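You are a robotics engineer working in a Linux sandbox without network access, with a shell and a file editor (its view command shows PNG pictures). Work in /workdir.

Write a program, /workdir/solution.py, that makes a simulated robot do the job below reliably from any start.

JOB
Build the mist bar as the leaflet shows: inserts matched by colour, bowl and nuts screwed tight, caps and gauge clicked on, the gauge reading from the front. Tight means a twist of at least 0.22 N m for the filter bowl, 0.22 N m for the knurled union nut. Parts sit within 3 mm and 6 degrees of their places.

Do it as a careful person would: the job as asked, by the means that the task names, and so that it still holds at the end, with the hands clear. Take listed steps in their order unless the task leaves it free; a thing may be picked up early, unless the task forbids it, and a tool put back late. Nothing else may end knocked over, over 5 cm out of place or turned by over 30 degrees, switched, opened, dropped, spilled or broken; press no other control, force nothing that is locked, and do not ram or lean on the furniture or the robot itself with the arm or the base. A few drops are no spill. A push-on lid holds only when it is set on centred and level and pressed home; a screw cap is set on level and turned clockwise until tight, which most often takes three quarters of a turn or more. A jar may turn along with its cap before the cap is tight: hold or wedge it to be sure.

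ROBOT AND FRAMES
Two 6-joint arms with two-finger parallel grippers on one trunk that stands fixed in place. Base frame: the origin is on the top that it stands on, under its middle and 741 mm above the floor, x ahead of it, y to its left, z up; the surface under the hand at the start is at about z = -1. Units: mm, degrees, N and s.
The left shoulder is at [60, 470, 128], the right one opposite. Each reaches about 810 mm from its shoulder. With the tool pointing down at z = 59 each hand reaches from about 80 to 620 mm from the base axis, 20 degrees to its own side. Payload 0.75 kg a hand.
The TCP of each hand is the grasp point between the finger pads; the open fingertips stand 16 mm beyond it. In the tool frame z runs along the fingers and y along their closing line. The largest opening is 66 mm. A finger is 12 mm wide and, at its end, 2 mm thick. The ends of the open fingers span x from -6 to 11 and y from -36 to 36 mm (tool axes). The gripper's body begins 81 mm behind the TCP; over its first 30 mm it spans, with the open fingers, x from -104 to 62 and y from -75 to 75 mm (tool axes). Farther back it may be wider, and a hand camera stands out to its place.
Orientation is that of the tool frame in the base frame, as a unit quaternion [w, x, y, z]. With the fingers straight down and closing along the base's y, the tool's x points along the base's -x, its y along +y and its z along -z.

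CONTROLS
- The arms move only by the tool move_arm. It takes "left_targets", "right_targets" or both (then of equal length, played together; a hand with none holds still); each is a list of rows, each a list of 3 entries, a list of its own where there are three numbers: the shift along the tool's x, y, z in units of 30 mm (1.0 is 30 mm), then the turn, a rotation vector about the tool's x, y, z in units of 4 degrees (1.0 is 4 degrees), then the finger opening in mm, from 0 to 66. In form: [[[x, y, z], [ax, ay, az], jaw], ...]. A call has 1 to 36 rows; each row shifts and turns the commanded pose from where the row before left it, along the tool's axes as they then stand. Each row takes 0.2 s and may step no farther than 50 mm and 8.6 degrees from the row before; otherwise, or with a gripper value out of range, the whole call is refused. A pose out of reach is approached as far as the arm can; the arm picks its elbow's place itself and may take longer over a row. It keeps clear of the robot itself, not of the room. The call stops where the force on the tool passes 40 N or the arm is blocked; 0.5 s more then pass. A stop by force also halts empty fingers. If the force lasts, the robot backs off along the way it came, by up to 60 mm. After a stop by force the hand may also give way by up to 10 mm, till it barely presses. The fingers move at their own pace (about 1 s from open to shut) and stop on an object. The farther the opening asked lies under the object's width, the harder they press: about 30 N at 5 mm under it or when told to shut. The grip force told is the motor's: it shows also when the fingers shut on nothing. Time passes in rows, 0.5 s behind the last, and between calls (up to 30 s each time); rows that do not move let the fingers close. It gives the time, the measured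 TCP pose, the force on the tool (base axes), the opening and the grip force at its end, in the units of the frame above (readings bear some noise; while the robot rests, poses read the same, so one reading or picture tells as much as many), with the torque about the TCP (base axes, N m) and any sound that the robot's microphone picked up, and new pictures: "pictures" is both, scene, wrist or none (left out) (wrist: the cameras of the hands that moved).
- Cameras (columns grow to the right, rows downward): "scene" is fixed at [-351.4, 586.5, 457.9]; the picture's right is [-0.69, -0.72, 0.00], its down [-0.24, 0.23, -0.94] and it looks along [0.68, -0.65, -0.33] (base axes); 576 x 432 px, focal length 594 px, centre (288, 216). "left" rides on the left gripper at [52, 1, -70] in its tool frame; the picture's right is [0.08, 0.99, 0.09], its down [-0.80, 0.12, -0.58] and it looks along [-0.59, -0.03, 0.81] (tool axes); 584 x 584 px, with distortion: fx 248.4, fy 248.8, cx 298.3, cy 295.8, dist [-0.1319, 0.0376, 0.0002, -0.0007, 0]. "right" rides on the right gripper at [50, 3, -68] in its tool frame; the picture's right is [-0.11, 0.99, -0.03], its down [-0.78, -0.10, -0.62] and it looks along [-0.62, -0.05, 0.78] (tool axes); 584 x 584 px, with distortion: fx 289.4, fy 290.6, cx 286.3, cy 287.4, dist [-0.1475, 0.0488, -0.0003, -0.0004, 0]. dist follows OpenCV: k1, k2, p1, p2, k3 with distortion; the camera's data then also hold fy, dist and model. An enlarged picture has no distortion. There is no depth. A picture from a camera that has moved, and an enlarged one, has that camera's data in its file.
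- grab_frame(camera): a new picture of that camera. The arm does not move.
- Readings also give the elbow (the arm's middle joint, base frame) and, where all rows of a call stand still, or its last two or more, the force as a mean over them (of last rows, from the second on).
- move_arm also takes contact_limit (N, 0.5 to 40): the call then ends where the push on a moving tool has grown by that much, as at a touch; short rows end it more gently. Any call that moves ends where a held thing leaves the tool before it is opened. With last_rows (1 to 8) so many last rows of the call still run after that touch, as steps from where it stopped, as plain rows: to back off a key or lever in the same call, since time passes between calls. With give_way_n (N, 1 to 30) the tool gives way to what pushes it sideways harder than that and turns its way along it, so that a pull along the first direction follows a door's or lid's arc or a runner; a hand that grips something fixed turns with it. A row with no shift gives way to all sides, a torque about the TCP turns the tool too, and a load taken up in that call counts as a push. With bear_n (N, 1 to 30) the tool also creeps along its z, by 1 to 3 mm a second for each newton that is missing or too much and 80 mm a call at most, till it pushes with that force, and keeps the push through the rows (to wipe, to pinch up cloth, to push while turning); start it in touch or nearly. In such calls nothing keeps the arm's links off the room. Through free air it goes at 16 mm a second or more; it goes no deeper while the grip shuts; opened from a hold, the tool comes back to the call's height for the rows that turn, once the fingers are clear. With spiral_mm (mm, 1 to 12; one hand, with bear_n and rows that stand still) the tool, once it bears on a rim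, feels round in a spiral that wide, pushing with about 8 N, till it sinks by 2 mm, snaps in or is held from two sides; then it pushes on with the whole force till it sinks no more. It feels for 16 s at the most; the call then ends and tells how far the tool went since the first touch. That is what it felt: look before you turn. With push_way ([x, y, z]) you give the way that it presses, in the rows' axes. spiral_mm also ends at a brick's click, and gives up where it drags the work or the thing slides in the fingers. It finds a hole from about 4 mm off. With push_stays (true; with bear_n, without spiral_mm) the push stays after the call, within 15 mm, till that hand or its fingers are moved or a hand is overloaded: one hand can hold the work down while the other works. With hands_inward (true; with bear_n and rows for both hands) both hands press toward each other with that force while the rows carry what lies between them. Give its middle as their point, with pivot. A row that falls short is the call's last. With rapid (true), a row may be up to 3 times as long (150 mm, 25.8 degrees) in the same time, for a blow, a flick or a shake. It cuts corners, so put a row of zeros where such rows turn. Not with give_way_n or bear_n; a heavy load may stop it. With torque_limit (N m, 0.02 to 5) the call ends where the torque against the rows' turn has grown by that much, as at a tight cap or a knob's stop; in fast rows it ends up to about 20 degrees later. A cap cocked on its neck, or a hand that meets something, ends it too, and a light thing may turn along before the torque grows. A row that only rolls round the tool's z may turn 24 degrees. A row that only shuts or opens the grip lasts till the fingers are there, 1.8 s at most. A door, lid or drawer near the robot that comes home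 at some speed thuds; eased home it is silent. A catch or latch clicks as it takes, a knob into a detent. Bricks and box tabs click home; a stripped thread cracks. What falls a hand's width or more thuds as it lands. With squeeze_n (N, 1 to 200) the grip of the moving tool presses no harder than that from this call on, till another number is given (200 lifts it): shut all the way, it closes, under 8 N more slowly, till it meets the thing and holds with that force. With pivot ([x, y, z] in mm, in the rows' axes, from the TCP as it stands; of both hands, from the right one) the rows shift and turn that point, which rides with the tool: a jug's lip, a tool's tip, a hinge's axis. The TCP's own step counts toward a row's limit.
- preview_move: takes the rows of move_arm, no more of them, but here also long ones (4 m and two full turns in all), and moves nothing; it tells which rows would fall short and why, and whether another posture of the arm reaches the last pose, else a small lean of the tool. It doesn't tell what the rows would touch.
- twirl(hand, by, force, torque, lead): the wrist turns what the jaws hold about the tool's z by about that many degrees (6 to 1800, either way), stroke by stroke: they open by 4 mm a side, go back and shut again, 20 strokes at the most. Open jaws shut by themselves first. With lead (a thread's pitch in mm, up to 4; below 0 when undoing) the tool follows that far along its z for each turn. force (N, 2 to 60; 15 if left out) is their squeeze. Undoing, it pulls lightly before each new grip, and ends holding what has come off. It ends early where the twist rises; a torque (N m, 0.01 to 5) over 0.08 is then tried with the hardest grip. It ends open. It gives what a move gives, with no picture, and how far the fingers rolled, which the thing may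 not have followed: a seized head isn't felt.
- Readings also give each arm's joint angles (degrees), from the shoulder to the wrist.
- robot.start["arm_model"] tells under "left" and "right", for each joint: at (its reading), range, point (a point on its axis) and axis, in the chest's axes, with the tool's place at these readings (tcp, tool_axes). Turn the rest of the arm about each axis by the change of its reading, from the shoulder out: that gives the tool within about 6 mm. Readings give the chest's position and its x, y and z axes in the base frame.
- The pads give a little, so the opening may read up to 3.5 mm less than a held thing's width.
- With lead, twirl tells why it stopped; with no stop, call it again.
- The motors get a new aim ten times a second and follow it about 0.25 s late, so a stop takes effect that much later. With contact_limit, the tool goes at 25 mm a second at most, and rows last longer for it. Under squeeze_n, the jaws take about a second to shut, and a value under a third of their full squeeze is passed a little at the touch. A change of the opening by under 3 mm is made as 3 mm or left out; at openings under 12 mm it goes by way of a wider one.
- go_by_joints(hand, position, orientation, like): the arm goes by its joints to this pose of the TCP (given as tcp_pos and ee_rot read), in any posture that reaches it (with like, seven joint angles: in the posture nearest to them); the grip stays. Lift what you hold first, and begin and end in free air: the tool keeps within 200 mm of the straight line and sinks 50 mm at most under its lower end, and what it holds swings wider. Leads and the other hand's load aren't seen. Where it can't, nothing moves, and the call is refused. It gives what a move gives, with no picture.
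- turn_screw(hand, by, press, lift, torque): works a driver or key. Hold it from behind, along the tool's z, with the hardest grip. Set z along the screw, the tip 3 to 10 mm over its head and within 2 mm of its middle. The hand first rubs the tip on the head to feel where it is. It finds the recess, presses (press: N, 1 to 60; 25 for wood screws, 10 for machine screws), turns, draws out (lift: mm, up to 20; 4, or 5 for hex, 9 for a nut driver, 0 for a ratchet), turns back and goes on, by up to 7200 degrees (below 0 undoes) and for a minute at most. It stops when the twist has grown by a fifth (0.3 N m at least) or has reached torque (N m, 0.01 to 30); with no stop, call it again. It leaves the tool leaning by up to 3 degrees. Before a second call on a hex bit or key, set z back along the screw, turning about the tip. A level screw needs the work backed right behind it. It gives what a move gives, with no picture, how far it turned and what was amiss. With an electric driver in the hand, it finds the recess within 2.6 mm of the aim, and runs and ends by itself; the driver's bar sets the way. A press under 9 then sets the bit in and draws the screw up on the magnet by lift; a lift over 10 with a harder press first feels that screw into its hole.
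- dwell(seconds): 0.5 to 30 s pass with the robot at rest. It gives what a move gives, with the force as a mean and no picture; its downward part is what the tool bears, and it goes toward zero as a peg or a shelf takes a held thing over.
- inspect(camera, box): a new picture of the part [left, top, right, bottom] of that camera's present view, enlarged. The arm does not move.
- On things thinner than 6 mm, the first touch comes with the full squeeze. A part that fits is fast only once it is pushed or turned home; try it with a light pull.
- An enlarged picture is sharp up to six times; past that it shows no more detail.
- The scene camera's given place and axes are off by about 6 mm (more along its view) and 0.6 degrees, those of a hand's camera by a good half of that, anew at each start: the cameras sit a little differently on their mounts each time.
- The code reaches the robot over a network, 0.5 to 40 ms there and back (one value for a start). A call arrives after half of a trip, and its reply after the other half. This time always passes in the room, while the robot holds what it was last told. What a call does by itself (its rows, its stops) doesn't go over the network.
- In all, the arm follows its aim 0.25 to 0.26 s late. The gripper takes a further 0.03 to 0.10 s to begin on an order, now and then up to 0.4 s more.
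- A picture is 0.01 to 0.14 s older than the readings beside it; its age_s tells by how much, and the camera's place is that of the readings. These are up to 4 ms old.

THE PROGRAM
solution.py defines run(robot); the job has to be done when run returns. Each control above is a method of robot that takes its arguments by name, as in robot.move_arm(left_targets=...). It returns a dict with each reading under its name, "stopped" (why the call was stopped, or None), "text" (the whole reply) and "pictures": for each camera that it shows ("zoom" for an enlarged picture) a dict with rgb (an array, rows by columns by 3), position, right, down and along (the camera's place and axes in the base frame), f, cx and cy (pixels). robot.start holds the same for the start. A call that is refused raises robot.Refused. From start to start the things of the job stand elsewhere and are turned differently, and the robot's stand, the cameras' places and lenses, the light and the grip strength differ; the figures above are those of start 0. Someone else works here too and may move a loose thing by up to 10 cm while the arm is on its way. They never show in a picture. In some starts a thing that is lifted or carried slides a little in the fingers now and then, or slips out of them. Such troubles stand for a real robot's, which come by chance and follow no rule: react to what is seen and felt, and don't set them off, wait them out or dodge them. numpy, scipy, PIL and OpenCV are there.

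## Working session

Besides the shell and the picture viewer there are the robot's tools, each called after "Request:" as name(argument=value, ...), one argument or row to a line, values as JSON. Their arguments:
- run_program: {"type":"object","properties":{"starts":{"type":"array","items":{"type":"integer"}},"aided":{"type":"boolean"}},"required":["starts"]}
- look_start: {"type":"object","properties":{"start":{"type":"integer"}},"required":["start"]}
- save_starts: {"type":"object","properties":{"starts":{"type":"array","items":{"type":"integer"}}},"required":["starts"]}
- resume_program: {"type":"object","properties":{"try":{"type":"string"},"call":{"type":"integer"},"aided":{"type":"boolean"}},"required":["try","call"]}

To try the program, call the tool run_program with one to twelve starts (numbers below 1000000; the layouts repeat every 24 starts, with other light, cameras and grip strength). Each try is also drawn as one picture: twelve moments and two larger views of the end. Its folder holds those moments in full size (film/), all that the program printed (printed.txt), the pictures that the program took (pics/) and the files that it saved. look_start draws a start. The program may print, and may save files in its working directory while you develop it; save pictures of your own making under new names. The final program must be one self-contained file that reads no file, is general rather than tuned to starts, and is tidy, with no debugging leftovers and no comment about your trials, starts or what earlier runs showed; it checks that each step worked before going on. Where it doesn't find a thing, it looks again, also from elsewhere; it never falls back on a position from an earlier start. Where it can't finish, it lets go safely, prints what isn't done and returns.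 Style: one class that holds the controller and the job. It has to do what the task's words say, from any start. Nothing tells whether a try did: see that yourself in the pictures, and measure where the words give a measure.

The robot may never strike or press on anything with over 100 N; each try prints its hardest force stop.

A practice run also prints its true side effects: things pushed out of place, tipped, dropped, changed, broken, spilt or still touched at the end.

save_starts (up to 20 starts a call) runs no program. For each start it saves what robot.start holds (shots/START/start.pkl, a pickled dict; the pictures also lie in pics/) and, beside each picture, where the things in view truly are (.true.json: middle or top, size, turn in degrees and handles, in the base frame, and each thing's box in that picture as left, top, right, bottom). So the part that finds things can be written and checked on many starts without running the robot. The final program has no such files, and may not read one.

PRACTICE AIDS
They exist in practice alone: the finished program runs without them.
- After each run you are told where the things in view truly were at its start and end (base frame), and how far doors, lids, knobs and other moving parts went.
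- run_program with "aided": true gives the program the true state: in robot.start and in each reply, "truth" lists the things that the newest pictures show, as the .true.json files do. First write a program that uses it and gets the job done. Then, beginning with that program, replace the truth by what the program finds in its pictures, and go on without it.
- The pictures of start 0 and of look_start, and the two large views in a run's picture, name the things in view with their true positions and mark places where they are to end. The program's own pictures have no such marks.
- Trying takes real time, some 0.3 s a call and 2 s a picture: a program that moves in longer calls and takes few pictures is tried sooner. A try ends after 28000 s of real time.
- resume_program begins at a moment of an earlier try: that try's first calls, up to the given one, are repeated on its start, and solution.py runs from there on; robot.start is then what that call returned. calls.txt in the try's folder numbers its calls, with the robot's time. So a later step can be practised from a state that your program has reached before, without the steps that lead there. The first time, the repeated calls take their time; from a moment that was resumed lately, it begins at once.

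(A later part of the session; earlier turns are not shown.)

```bash
cd /workdir && cat src/50_outline.py src/05_shapes.py dev.py tools/ed.py tools/sum.py
```

```text
    # ------------------------------------------------------------------ outlines

    def distance_to(self, thing, points):
        local = (points - thing.pose[:3, 3]) @ thing.pose[:3, :3] * (8 / self.scale)
        row = np.clip(local[..., 2] + 160.5, 0, 959).astype(int)
        column = np.minimum(np.hypot(local[..., 0], local[..., 1]) + 0.5, 399).astype(int)
        return distance_map(thing.kind)[row, column] * self.scale

    def creases(self, thing, eye):
        """Points on a thing's rims and on its silhouette from an eye, and the directions of these lines."""
        profile = np.array(SHAPES[thing.kind]) * self.scale
        x, y, z = carried(inverse(thing.pose), eye)
        points, tangents = [], []
        for (r0, z0), (r1, z1) in zip(profile, np.roll(profile, -1, 0)):
            if r0 > 0:
                angles = np.linspace(0, 2 * np.pi, int(8 + 2.5 * r0), endpoint=False)
                points.append(circle(r0, z0, angles))
                tangents.append(circle(1, 0, angles + np.pi / 2))
            cosine = (r0 + (r1 - r0) * (z - z0) / (z1 - z0)) / (np.hypot(x, y) + 1e-6) if z1 > z0 + 1.5 else 1
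            for side in (-1, 1) if abs(cosine) < 1 else ():
                low, high = circle(np.r_[r0, r1], np.r_[z0, z1], np.arctan2(y, x) + side * np.arccos(cosine))
                points.append(np.linspace(low, high, int(3 + (z1 - z0) / 2))[1:-1])
                tangents.append(np.tile(unit(high - low), (len(points[-1]), 1)))
        return carried(thing.pose, np.vstack(points)), np.vstack(tangents) @ thing.pose[:3, :3].T

    def free_mask(self, view):
        """The part of a view that the hand's own fingers leave free."""
        if not hasattr(view, "free"):
            view.free = np.zeros(view.rgb.shape[:2], np.uint8)
            view.free[3:-3, 3:-3] = 1
            for side in (-1, 1):
                pixels = project(view, carried(view.tool, finger_corners(view.jaw, side)))
                pixels = pixels.clip(-9999, 9999).astype(np.int32)
                for k in range(len(FINGER) - 1):
                    cv2.fillConvexPoly(view.free, cv2.convexHull(pixels[k:k + 2].reshape(-1, 2)), 0)
        return view.free

    def in_sight(self, view, points, things=()):
        """Which points a view shows, with the fingers and these things in the way."""
        free = self.free_mask(view)
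        column, row = np.clip(project(view, points).round(), 0, np.array(free.shape[::-1]) - 1).astype(int).T
        seen = free[row, column] > 0
        if len(things):
            near = points[seen, None]
            probes = near + unit(view.pose[:3, 3] - near) * (0.6 + np.arange(24)[:, None] ** 1.5 * 0.7)
            seen[seen] = np.min([self.distance_to(thing, probes).min(1) for thing in things], 0) > -0.2
        return seen

    def edge_scans(self, view, points, tangents, reach):
        """The edge strength across a line at each point, and how many cells it moves as the point moves a mm."""
        pixels = project(view, points)
        along = unit(project(view, points + 0.1 * tangents) - pixels)
        across = along[:, ::-1] * (1, -1)
        cell = max(0.3, reach / SCAN * view.focal / np.linalg.norm(points.mean(0) - view.pose[:3, 3]))
        blur = max(0.8, 0.8 * cell)
        scan = pixels[:, None] + across[:, None] * np.arange(-SCAN, SCAN + 1)[:, None] * cell
        step = max(1.5, 1.5 * blur)
        (left, top), (right, bottom) = np.maximum([scan.min((0, 1)) - 4 * step, scan.max((0, 1)) + 4 * step], 0).astype(int)
        image = cv2.GaussianBlur(np.sqrt(view.rgb[top:bottom, left:right].astype(np.float32) + 8), (0, 0), blur)
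        scan -= left, top

        def tone(ahead, aside):
            where = (scan + (ahead * across + aside * along)[:, None] * step).astype(np.float32)
            return cv2.remap(image, where, None, cv2.INTER_LINEAR, borderMode=cv2.BORDER_REPLICATE)

        a, b, c, d = tone(1, 1.5), tone(1, -1.5), tone(-1, 1.5), tone(-1, -1.5)
        change = np.maximum(0, np.linalg.norm(a + b - c - d, axis=2) - 0.7 * np.linalg.norm(a - b + c - d, axis=2)) / 2
        peak = cv2.dilate(change, np.ones((1, 2 * int(2.5 * step / cell) + 1)))
        strength = change ** 2 / (peak + 0.4) ** 2
        strength[:, [0, -1]] = strength.mean()
        slope = [((project(view, points + 0.1 * axis) - pixels) * across).sum(1) for axis in np.eye(3)]
        return strength, np.array(slope).T * 10 / cell

    def best_change(self, strength, slope):
        """The change, in units of its expected size, that lays most points on edges; and the score there."""
        rows = np.arange(len(strength)) * strength.shape[1]
        flat = strength.ravel()
        slope = slope.astype(np.float32)
        size = slope.shape[1]

        def scores(changes):
            place = np.clip(changes.astype(np.float32) @ slope.T + SCAN, 0, 2 * SCAN - 0.01)
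            cell = place.astype(int)
            low = flat[cell + rows]
            return (low + (flat[cell + rows + 1] - low) * (place - cell)).mean(1) - 0.004 * (changes ** 2).sum(1)

        best = np.zeros((1, size))
        for width, count, keep in ((0.4, 1500, 12), (0.15, 600, 6), (0.07, 300, 3), (0.04, 200, 1), (0.02, 150, 1),
                                   (0.01, 100, 1), (0.004, 100, 1)):
            spread = np.linalg.cholesky(np.linalg.inv(slope.T @ slope / len(slope) / SCAN ** 2 + np.eye(size) / 9))
            changes = np.vstack([best, best[np.arange(count) % len(best)] + self.dice[:count, :size] @ spread.T * width])
            best = changes[np.argsort(-scores(changes))[:keep]]
        return best[0], float(scores(best)[0])

    def fit(self, things, views, freedom, reaches=(6.0, 2.0), hiding=()):
        """Move things as one body till their outlines lie on the views' edges. Returns how well they do.

        Each row of freedom is a shift, a turn about the first thing's middle and a growth, at its expected size.
        """
        score = 0.0
        for reach in reaches:
            middle = self.middle(things[0])
            strengths, slopes = [], []
            for view in views:
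                points, tangents = map(np.vstack, zip(*[self.creases(thing, view.pose[:3, 3]) for thing in things]))
                seen = self.in_sight(view, points, [*things, *hiding, *view.held])
                if seen.sum() >= 12:
                    strength, slope = self.edge_scans(view, points[seen], tangents[seen], reach)
                    lever = points[seen] - middle
                    strengths.append(strength)
                    slopes.append(np.c_[slope, np.cross(lever, slope), (lever * slope).sum(1)] @ freedom.T)
            if not strengths:
                return 0.0
            stride = 1 + sum(map(len, slopes)) // 500
            change, score = self.best_change(np.vstack(strengths)[::stride], np.vstack(slopes)[::stride])
            change = change @ freedom
            rotation, growth = turn(change[3:6]), 1 + change[6]
            for thing in things:
                origin = middle + change[:3] + rotation @ (thing.pose[:3, 3] - middle) * growth
                thing.pose = frame(rotation @ thing.pose[:3, :3], origin)
            self.scale *= growth
        return score

    def height(self, thing):
        return max(z for _, z in SHAPES[thing.kind]) * self.scale

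    def radius(self, thing):
        return max(r for r, _ in SHAPES[thing.kind]) * self.scale

    def middle(self, thing):
        return carried(thing.pose, UP * self.height(thing) / 2)

# Profiles (radius, height) at nominal size. The bar's necks count their height from the bench.
SHAPES = {
    "seal": [(20.8, 0), (24.4, 0.6), (24.4, 7.3), (20.8, 8), (19.5, 6.7), (19.5, 1.5)],
    "screen": [(12.4, 0.8), (12.4, 8.1), (12.4, 52), (12.4, 59.2), (11.3, 60), (9.3, 58.6), (9.3, 1.4)],
    "bowl": [(20.7, 0), (24, 0), (24, 20), (22.4, 20.3), (22.4, 57), (19.3, 60), (0, 60), (0, 54), (19.5, 54),
             (19.5, 1.5)],
    "insert": [(0, 0), (6.9, 1), (6.9, 12), (10.1, 12), (10.1, 13.9), (5.9, 13.9), (5.9, 26.8), (4.6, 28), (1.7, 28),
               (0, 28)],
    "riser": [(6.3, 0), (10.2, 1.1), (10.2, 3.1), (8.4, 3.9), (8.4, 58.5), (5, 60), (4.95, 68.8), (3.9, 70), (2.2, 70),
              (0, 70), (0, 18), (6.3, 18)],
    "nut": [(11.5, 1), (15.2, 0), (15.3, 20), (8.9, 20), (8.9, 14.6), (11.5, 14)],
    "cap": [(5.3, 0), (9, 0), (9, 15.9), (4, 20.9), (2.2, 20.9), (0, 20.9), (0, 10.6), (5.3, 10.6)],
    "gauge": [(0, 0), (4.9, 1), (4.9, 12), (8, 12), (8, 20), (20, 20), (20, 36.5), (18, 38), (2, 38), (0, 38)],
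    "filter": [(0, 35), (25, 35), (25, 47.9), (19, 49), (18.8, 68.4), (15.3, 69), (14.2, 67.7), (14.2, 50), (9, 50),
               (9, 72.8), (7, 75), (0, 75)],
    "socket": [(5.3, 45), (10.9, 44.7), (10.9, 62.3), (10.3, 63), (6.8, 63), (5.3, 61.3)],
    "port": [(7.2, 45), (15.9, 45), (15.9, 46.5), (10.9, 47), (11, 62.7), (8.2, 63), (7.2, 61.9)],
}
"""development wrapper: logging, state saving, offline replay"""
import os
os.environ['OPENBLAS_NUM_THREADS']='1'; os.environ['OMP_NUM_THREADS']='1'
import pickle, time, glob, json, sys
from mist import *
np.set_printoptions(precision=2,suppress=True,linewidth=200)
_out=[None]
def P(*a):
    if _out[0] is None: _out[0]=open('out.txt','w')
    print(*a,file=_out[0]); _out[0].flush()
class Logged:
    def __init__(s,robot):
        s._r=robot; s.start=robot.start; s.Refused=robot.Refused; s.f=open('log.pkl','wb'); s.n=0; s.rec('start',{},robot.start)
    def rec(s,name,kw,r):
        d={k:v for k,v in r.items() if k!='pictures'}
        d['pictures']={c:{k:v for k,v in p.items() if k!='rgb'} for c,p in r.get('pictures',{}).items()}
        pickle.dump((s.n,name,kw,d),s.f); s.f.flush()
    def __getattr__(s,name):
        def f(**kw):
            s.n+=1
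            try: r=getattr(s._r,name)(**kw)
            except s.Refused as e:
                s.rec(name,kw,{'refused':str(e)}); raise
            s.rec(name,kw,r); return r
        return f
def readlog(run):
    L=[];f=open(run+'/log.pkl','rb')
    while True:
        try: L.append(pickle.load(f))
        except Exception: break
    cnt={}
    for n,name,kw,r in L:
        for c,p in r.get('pictures',{}).items():
            if c not in cnt: cnt[c]=iter(sorted(glob.glob(f'{run}/pics/*_{c}.png'),key=lambda x:int(os.path.basename(x).split('_')[0])))
            p['file']=next(cnt[c],None)
    return L
class Diverged(BaseException): pass
class Replay:
    class Refused(Exception): pass
    def __init__(s,run,strict=False):
        s.L=readlog(run); s.n=0; s.start=s.load(s.L[0][3]); s.strict=strict
    def load(s,r):
        r=dict(r); r['pictures']={c:dict(p,rgb=cv2.imread(p['file'])[:,:,::-1]) for c,p in r['pictures'].items()}; return r
    def __getattr__(s,name):
        def f(**kw):
            s.n+=1
            if s.n>=len(s.L) or s.L[s.n][1]!=name: raise Diverged(s.n)
            if 'refused' in s.L[s.n][3]: raise s.Refused(s.L[s.n][3]['refused'])
            return s.load(s.L[s.n][3])
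        return f
def truth(start):
    T={}
    for c in('scene','left','right'):
        for t in json.load(open(f'/workdir/shots/{start%24}/pics/000_{c}.true.json'))['things']: T[t['name'],tuple(t['centre'])]=t
    return list(T.values())
def save_state(b,path,views=False):
    d={k:v for k,v in b.__dict__.items() if k not in('robot','reading') and not callable(v)}
    if not views: d['survey_views']=[]; d['matches']={}
    pickle.dump(d,open(path,'wb'))
def load_state(b,path): b.__dict__.update(pickle.load(open(path,'rb')))
def extra(r): return {k:v for k,v in r.items() if not k.startswith(('left_','right_','chest','left joints','right joints')) and k not in('text','pictures','truth','clock') and v is not None}
def resumed(robot,state,cls=None):
    b=(cls or MistBarBuilder).__new__(cls or MistBarBuilder); b.robot=Logged(robot); b.dice=np.random.default_rng(0).standard_normal((2000,7)); load_state(b,state)
    b.call('dwell',seconds=0.5)
    for a in b.arms.values(): b.correct_aim(a)
    return b
def cube(c,r): return np.array(c)+np.array([[1,0,0],[-1,0,0],[0,1,0],[0,-1,0],[0,0,1],[0,0,-1]])*r*1.2
def F(v,d=1): return ','.join(f'{x:.{d}f}' for x in np.ravel(v))
class Traced(MistBarBuilder):
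    def p(s,*a): P(s.robot.n,*a)
    def fit(s,things,views,freedom,reaches=(6.,2.),hiding=()):
        who=sys._getframe(1).f_code.co_name; t=things[0]; m=s.middle(t); ax=t.pose[:3,2].copy()
        sc=super().fit(things,views,freedom,reaches,hiding)
        if who not in('take_stock','find_bar','weigh'):
            v=views[-1]; R=v.tool[:3,:3]
            s.p(' ',who.replace('measure_',''),t.kind,f'{sc:.2f} d',F((s.middle(t)-m)@R),'r',F(np.cross(ax,t.pose[:3,2])@R[:,:2]/DEG),'at',F(t.pose[:3,3]))
            sys.path.insert(0,'/workdir/tools'); from draw import draw
            os.makedirs('fits',exist_ok=True); k=0
            while os.path.exists(f'fits/{s.robot.n}_{k}.jpg'): k+=1
            cv2.imwrite(f'fits/{s.robot.n}_{k}.jpg',draw(s,v,things,hiding,size=300,margin=1.5))
        return sc
    def call(s,control,**kw):
        r=super().call(control,**kw)
        if r.get('stopped') or r.get('heard'): s.p('  !',str(r.get('stopped'))[:90],r.get('heard'))
        if s.trail is not None: s.trail.append(s.watch())
        return r
    trail=None
    def press(s,arm,goal,*a):
        s.watch=lambda:f'{s.tool(arm)[2,3]-goal[2,3]:.1f}/{s.push_on(arm):.0f}'; s.trail=[s.watch()]
        try: return super().press(arm,goal,*a)
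        finally: s.p('  press',' '.join(s.trail),'xy',F(s.tool(arm)[:2,3]-goal[:2,3])); s.trail=None
    def tighten(s,arm,*a):
        q=s.joints(arm)[5]; s.watch=lambda:f'{(s.joints(arm)[5]-q)/DEG:.0f}/{s.twist_on(arm):.2f}'; s.trail=[s.watch()]
        try: return super().tighten(arm,*a)
        finally: s.p('  tighten',' '.join(s.trail),'o',s.opening(arm)); s.trail=None
    def settle(s,arm,goal,point=(0,0,0),**kw):
        ok=super().settle(arm,goal,point,**kw)
        if not ok: s.p('  unsettled',sys._getframe(1).f_code.co_name,F(carried(s.tool(arm),point)-carried(goal,point)),F(turn_of(s.tool(arm)@inverse(goal))/DEG),'F',F(s.reading[arm.name+'_force'],0))
        return ok
    def close_on(s,arm,part,*a):
        try: return super().close_on(arm,part,*a)
        finally:
            if sys._getframe(1).f_code.co_name=='pick': s.p('  shut',f'{s.opening(arm)-s.width(part):.1f}',s.reading[arm.name+'_gripper_force'])
    def plan_move(s,part,neck):
        t=time.process_time(); m=super().plan_move(part,neck)
        s.p('  plan',m.arm.name,f'{wrapped(np.arctan2(m.grip[0,2],m.grip[2,2])-np.pi)/DEG:.0f}','' if m.last else F(m.goal[:3,3],0),f'{time.process_time()-t:.0f}s'); return m
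    def read_needle(s,view,g):
        a=g.pose[:3,0].copy(); ok=super().read_needle(view,g); s.p('  needle',ok,f'{np.cross(a,g.pose[:3,0])[2]/DEG:.1f} off {np.cross(s.seat_of(g,s.necks[1])[:3,0],g.pose[:3,0])[2]/DEG:.1f}'); return ok
    def plan_strokes(s,*a):
        r=super().plan_strokes(*a); s.p('  strokes',r[0].name,r[1],F(r[2]/DEG,0)); return r
    def take_stock(s,views):
        parts=s.parts; miss=[p for p in parts if p.pose is None]; super().take_stock(views)
        s.p('stock',len(miss),'missing',[p.kind for p in parts if p.pose is None],[f'{p.kind} {F(s.middle(p),0)} t{np.arccos(p.pose[2,2].clip(-1,1))/DEG:.0f}' for p in miss if p.pose is not None and (len(miss)<16 or p.pose[2,2]<.9)])
    def survey(s):
        super().survey(); s.p('survey scale',f'{s.scale:.3f} table {s.table:.1f} necks',F(s.necks[0].pose[:3,3]),F(s.necks[4].pose[:3,3]),[k.tone for k in s.necks[2:]],f'{time.time()-s.t0:.0f}s')
    def do_step(s,kind,neck):
        save_state(s,f's{s.robot.n}.pkl'); s.p('STEP',kind,[k is neck for k in s.necks].index(True),f'{time.time()-s.t0:.0f}s')
        try: return super().do_step(kind,neck)
        except Exception as e:
            s.p('SETBACK',repr(e)); s.fails+=1
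            if s.fails>s.patience: raise Halt()
            raise
class Halt(BaseException): pass
def revive(robot,run,call):
    b=Traced.__new__(Traced); b.robot=Logged(robot); b.reading=robot.start; b.t0=time.time(); b.patience=99; b.fails=0
    load_state(b,f'/workdir/runs/{run}/s{call}.pkl'); b.robot.n=call; b.survey=lambda:None
    if 'clock' not in b.reading: b.call('dwell',seconds=0.5)
    return b
def near_truth(b,arm,place,r=40):
    T=b.robot.grab_frame(camera=arm.name).get('truth'); T=T if isinstance(T,list) else sum(T.values(),[])
    return ' '.join(f"{t['name'].split()[-1]}:{F(t['centre'],0)}" for t in T if 'centre' in t and np.linalg.norm(np.array(t['centre'][:2])-place[:2])<r)
def go(robot,resume=None,patience=99,prep=None):
    b=revive(robot,*resume) if resume else Traced(Logged(robot))
    b.t0=time.time(); b.patience=patience; b.fails=0
    if prep: prep(b)
    try: b.build()
    except Halt: pass
    finally: b.p('END',len(b.steps_left()) if b.necks else '-',f'{time.time()-b.t0:.0f}s clock',b.reading['clock']); save_state(b,'end.pkl')
import subprocess
def sub(p,*prs):
    p='/workdir/'+p if '/' in p or p.endswith('.py') else __import__('glob').glob(f'/workdir/src/{p}*')[0]; s=open(p).read()
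    for a,b in prs:
        assert a in s,(p,a); s=s.replace(a,b)
    open(p,'w').write(s); subprocess.run('/workdir/build.sh')
def method(name,text):
    import glob,re
    for p in glob.glob('/workdir/src/*.py'):
        s=open(p).read(); m=re.search(r'(    @staticmethod\n)?    def '+name+r'\(.*?(?=\n    def |\n    @|\n    # ---|\n\ndef |\Z)',s,re.S)
        if m: open(p,'w').write(s[:m.start()]+text.strip('\n')+'\n'+s[m.end():]); subprocess.run('/workdir/build.sh'); return
    raise KeyError(name)
import sys,re,glob
import numpy as np
for run in [r for a in sys.argv[1:] for r in sorted(glob.glob(f'/workdir/runs/{a}' if '_' in a else f'/workdir/runs/{a}_*'))]:
    L=open(run+'/out.txt').read().splitlines(); o=[]; prev=None; steps=[]
    for l in L:
        w=l.split(); n,k=w[0],w[1]
        if k=='STEP': steps.append([w[2][:3]+w[3],int(n),0]); continue
        cur=steps[-1][0] if steps else ''
        if k=='press': steps[-1][2]+=1
        elif k in('locate','grip','neck','fitted','confirm'):
            if k=='locate' and prev==(n,k): continue
            d=np.array(w[5].split(','),float); r=np.array(w[7].split(','),float)
            if k=='confirm':
                if prev==(n,k) and float(w[3])>.3: o.append(f'{n} conf {w[2]} {w[3]}')
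            elif float(w[3])<.3 or abs(d).max()>2.5 or abs(r).max()>3: o.append(f'{n} {k} {w[2][:3]} {w[3]} d{w[5]} r{w[7]}')
        elif k=='unsettled':
            if np.abs(np.array(w[3].split(','),float)/(1,1,2)).max()>1.3: o.append(f'{n} uns {w[2]} {w[3]}')
        elif k=='tighten': o.append(f'{n} T {cur} '+' '.join(w[2:][-4:-3]))
        elif k=='!':
            if 'torque grew' not in l: o.append(f'{n} '+('snap' if l.endswith('None snap') else ' '.join(w[2:])[:90]))
        elif k=='SETBACK': o.append(f'\n   {n} SETBACK {cur} '+l.split('(',1)[1][:90])
        elif k=='stock':
            if not l.endswith(' []') or not steps: o.append(l[:120].replace("missing [] ",""))
        elif k=='survey': o.append('scale '+w[3])
        elif k=='END': o.append(l)
        prev=(n,k)
    print('==',run.split('/')[-1],' '.join(f'{s}@{n}'+(f'x{p}' if p>dict(sea=2,bow=3,nut=3).get(s[:3],1) else '') for s,n,p in steps)); print('  ','; '.join(o))
```

```bash
cd /workdir; cat build.sh
```

```text
#!/bin/sh
cd /workdir; cat src/[0-9]*.py > mist.py
```

```bash
cd /workdir && cat src/10_math.py src/20_shape.py; python3 -c "import scipy;print(scipy.__version__)"; grep -h " neck riser" runs/034_*/out.txt | awk '{print $4}' | sort -n | tr '\n' ' '; echo; grep -h " fitted " runs/034_*/out.txt | awk '{a[$3]=a[$3]" "$4} END{for(k in a) print k,a[k]}'
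```

```text
def unit(v):
    v = np.asarray(v, float)
    return v / (np.linalg.norm(v, axis=-1, keepdims=True) + 1e-12)


def turn(vector):
    """Rotation matrix of a rotation vector."""
    return cv2.Rodrigues(np.asarray(vector, float))[0]


def turn_of(matrix):
    """Rotation vector of a rotation matrix."""
    return Rotation.from_matrix(matrix[:3, :3]).as_rotvec()


def about_z(angle):
    c, s = np.cos(angle), np.sin(angle)
    return np.array([[c, -s, 0], [s, c, 0], [0, 0, 1]])


def about_y(angle):
    c, s = np.cos(angle), np.sin(angle)
    return np.array([[c, 0, s], [0, 1, 0], [-s, 0, c]])


def frame(rotation=np.eye(3), origin=(0, 0, 0)):
    pose = np.eye(4)
    pose[:3, :3], pose[:3, 3] = rotation, origin
    return pose


def inverse(pose):
    return frame(pose[:3, :3].T, -pose[:3, :3].T @ pose[:3, 3])


def carried(pose, points):
    """Points given in a frame, expressed in that frame's parent."""
    return np.asarray(points, float) @ pose[:3, :3].T + pose[:3, 3]


def shifted(pose, shift):
    return frame(pose[:3, :3], pose[:3, 3] + shift)


def angle_between(a, b):
    return np.arccos(np.clip(np.dot(unit(a), unit(b)), -1, 1))


def wrapped(angle):
    return (angle + np.pi) % (2 * np.pi) - np.pi


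def arm_chain(shoulder, q):
    """Tool pose, and a point on and the direction of each joint's axis."""
    waist = about_z(q[0])
    elbow = shoulder + waist @ about_y(q[1] + ELBOW_CRANK)[:, 2] * UPPER_ARM
    forearm = waist @ about_y(q[1] + q[2]) @ about_z(q[3])
    wrist = elbow + forearm[:, 2] * FOREARM
    tool = forearm @ about_y(q[4]) @ about_z(q[5])
    points = np.array([shoulder, shoulder, elbow, wrist, wrist, wrist])
    axes = np.array([UP, waist[:, 1], waist[:, 1], forearm[:, 2], forearm[:, 1], tool[:, 2]])
    return frame(tool, wrist + tool[:, 2] * WRIST_TO_TCP), points, axes


def arm_jacobian(shoulder, q, point):
    _, points, axes = arm_chain(shoulder, q)
    return np.vstack([np.cross(axes, point - points).T, axes.T])


def arm_joints(shoulder, pose):
    """Elbow-up joint angles for a tool pose; a pose out of reach gives a straight elbow."""
    x, y, z = pose[:3, 3] - pose[:3, 2] * WRIST_TO_TCP - shoulder
    cosine = (x * x + y * y + z * z - UPPER_ARM ** 2 - FOREARM ** 2) / (2 * UPPER_ARM * FOREARM)
    bend = np.arccos(min(1.0, max(-1.0, cosine)))
    upper = np.arctan2(np.hypot(x, y), z) - np.arctan2(FOREARM * np.sin(bend), UPPER_ARM + FOREARM * np.cos(bend))
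    waist = np.arctan2(y, x)
    wrist = (about_z(waist) @ about_y(upper + bend)).T @ pose[:3, :3]
    return np.array([waist, upper - ELBOW_CRANK, bend + ELBOW_CRANK, np.arctan2(wrist[1, 2], wrist[0, 2]),
                     np.arccos(min(1.0, max(-1.0, wrist[2, 2]))), np.arctan2(wrist[2, 1], -wrist[2, 0])])


def project(view, points):
    """Pixel places of points in a view."""
    local = (np.asarray(points, float) - view.pose[:3, 3]) @ view.pose[:3, :3]
    return local[..., :2] / np.maximum(local[..., 2:], 1.0) * view.focal + view.centre


def rays(view, pixels):
    """Unit directions of the rays through pixels."""
    flat = (np.asarray(pixels, float) - view.centre) / view.focal
    return unit(np.concatenate([flat, np.ones_like(flat[..., :1])], -1)) @ view.pose[:3, :3].T


def on_level(view, pixels, height):
    """Where the rays through pixels meet a level plane."""
    ray = rays(view, pixels)
    return view.pose[:3, 3] + ray * (height - view.pose[2, 3]) / np.minimum(ray[..., 2:], -0.02)


def crossing(origins, directions):
    """The point nearest to several rays."""
    across = np.eye(3) - directions[:, :, None] * directions[:, None, :]
    return np.linalg.solve(across.sum(0) + 1e-9 * np.eye(3), np.einsum("nij,nj->i", across, origins))


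def freedoms(shift, twist=(0, 0, 0), growth=0.0, axes=np.eye(3)):
    """Rows for a fit, from the expected shifts along and turns about some axes."""
    sizes = np.r_[shift, twist, growth]
    return np.diag(sizes)[sizes > 0] @ block_diag(axes[:3, :3].T, axes[:3, :3].T, 1)


@lru_cache(None)
def distance_map(kind):
    """Signed distance from a shape's surface, by height (from -20) and radius, eight cells to the mm."""
    solid = np.zeros((960, 400), np.uint8)
    cv2.fillPoly(solid, [((np.array(SHAPES[kind]) + (0, 20)) * 8).round().astype(np.int32)], 1)
    return (cv2.distanceTransform(1 - solid, cv2.DIST_L2, 5) - cv2.distanceTransform(solid, cv2.DIST_L2, 5)) / 8


def circle(radius, height, angles):
    return np.stack(np.broadcast_arrays(radius * np.cos(angles), radius * np.sin(angles), height), -1)


def box_corners(low, high):
    return np.array(list(product(*zip(low, high))), float)


def box_surface(low, high, spacing):
    marks = [np.linspace(a, b, int((b - a) / spacing) + 2) for a, b in zip(low, high)]
    points = np.stack(np.meshgrid(*marks), -1).reshape(-1, 3)
    return points[((points == low) | (points == high)).any(1)]


def lathe(profile, spacing):
    """Points on the surface that a profile of radii and heights sweeps."""
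    corners = np.array(profile, float)
    marks = np.vstack([np.linspace(a, b, int(np.linalg.norm(b - a) / spacing) + 2)[1:]
                       for a, b in zip(corners[:-1], corners[1:])])
    return np.vstack([circle(r, z, np.linspace(0, 2 * np.pi, int(6.3 * r / spacing) + 2)[1:]) for r, z in marks])


@lru_cache(None)
def skin(kind):
    return lathe(SHAPES[kind] + SHAPES[kind][:1], 4.5)


def finger_corners(jaw, side):
    """The corners of each section of a finger, in the tool frame."""
    return np.array([[(x, side * (jaw / 2 + y), z) for x in (back - 0.5, front + 0.5) for y in (inner, outer)]
                     for z, back, front, inner, outer in FINGER])


def tone_of(tone, rgb):
    """How well, from 0 to 1, each pixel of a plan shows a tone. White, yellow and dark count against the surroundings."""
    red, green, blue = cv2.split(rgb.astype(np.float32))

    def standing_out(values, size):
        return cv2.morphologyEx(cv2.blur(values, (2, 2)), cv2.MORPH_TOPHAT, np.ones((size, size), np.uint8))

    measure, low, high = {
        "red": (lambda: (red - green - 0.6 * np.abs(green - blue)) / (red + 40), 0.13, 0.3),
        "green": (lambda: (green - np.maximum(red, blue)) / (green + 40), 0.06, 0.22),
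        "blue": (lambda: (np.minimum(blue, 2 * green) - red) / (blue + 40), 0.17, 0.36),
        "pale": (lambda: red, 125, 170),
        "white": (lambda: standing_out(np.log(np.minimum(blue, 1.2 * red) + 20), 21), 0.25, 0.65),
        "yellow": (lambda: standing_out(np.minimum(red, green) - blue - np.maximum(0, red - green), 13), 10, 50),
        "dark": (lambda: standing_out(-np.log(np.maximum(np.maximum(red, green), blue) + 20), 21), 0.1, 0.8),
    }[tone]
    return np.clip((measure() - low) / (high - low), 0, 1)


def stencil(kind, scale, tilt, yaw):
    """A filter that answers to a part's shape on the plan: its inside less the band around it."""
    radii, heights = np.array(SHAPES[kind]).T * scale
    x, y = np.meshgrid(*[np.arange(-22, 23) * CELL] * 2)
    if abs(np.cos(tilt)) > 0.5:
        outside = np.hypot(x, y) - radii.max()
        if radii.min() > 0:
            outside = np.maximum(outside, radii.min() - 1 - np.hypot(x, y))
        inside = outside < 0
    else:
        along, across = x * np.cos(yaw) + y * np.sin(yaw), y * np.cos(yaw) - x * np.sin(yaw)
        outside = np.maximum(np.abs(along) - heights.max() / 2, np.abs(across) - 0.9 * radii.max())
        inside = (outside < 0) & (np.abs(along) >= (21 * scale if kind == "screen" else 0))
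    band = (outside > 2) & (outside < 10)
    return (inside / inside.sum() - 0.8 * band / band.sum()).astype(np.float32)


def peaks(values, count, least):
    """Rows and columns of the highest local peaks."""
    rows, columns = np.nonzero((values >= cv2.dilate(values, np.ones((13, 13)))) & (values > least))
    order = np.argsort(-values[rows, columns])[:count]
    return list(zip(rows[order], columns[order]))
1.16.1
0.26 0.34 0.39 0.39 0.44 0.45 0.45 0.49 0.50 0.50 0.51 0.54 0.54 0.55 0.56 0.59 0.59 0.64 0.64 0.64 0.68 
gauge  0.66 0.67 0.62 0.24
insert  0.55 0.54 0.57 0.51 0.54 0.53 0.51 0.54 0.56 0.51 0.56 0.54 0.45 0.60 0.59 0.56
cap  0.69 0.70 0.68 0.67 0.67 0.68 0.70 0.70 0.71 0.71 0.70 0.69 0.66 0.67 0.66 0.66 0.67
screen  0.50 0.47 0.48 0.48 0.46
nut  0.32 0.29 0.40 0.35 0.39 0.33 0.38 0.28 0.36 0.27 0.34 0.28 0.35 0.32 0.38 0.33 0.38 0.33 0.40 0.34 0.45 0.35 0.38 0.23 0.38 0.32 0.35 0.30 0.42 0.36 0.36 0.37 0.35 0.30 0.34 0.29 0.34 0.35 0.33 0.32 0.41 0.35 0.40 0.35 0.38 0.29 0.36 0.29 0.40 0.38 0.32 0.30 0.45 0.40 0.18
riser  0.57 0.54 0.56 0.46 0.50 0.47 0.50 0.52 0.53 0.49 0.50 0.46 0.53 0.56 0.53
bowl  0.50 0.50 0.53 0.48 0.58 0.58 0.61 0.60 0.57 0.55 0.51 0.49 0.61 0.61 0.55 0.37 0.49 0.49 0.50 0.49
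seal  0.69 0.61 0.68 0.61 0.68 0.63 0.63 0.60 0.64 0.21 0.64 0.62
```

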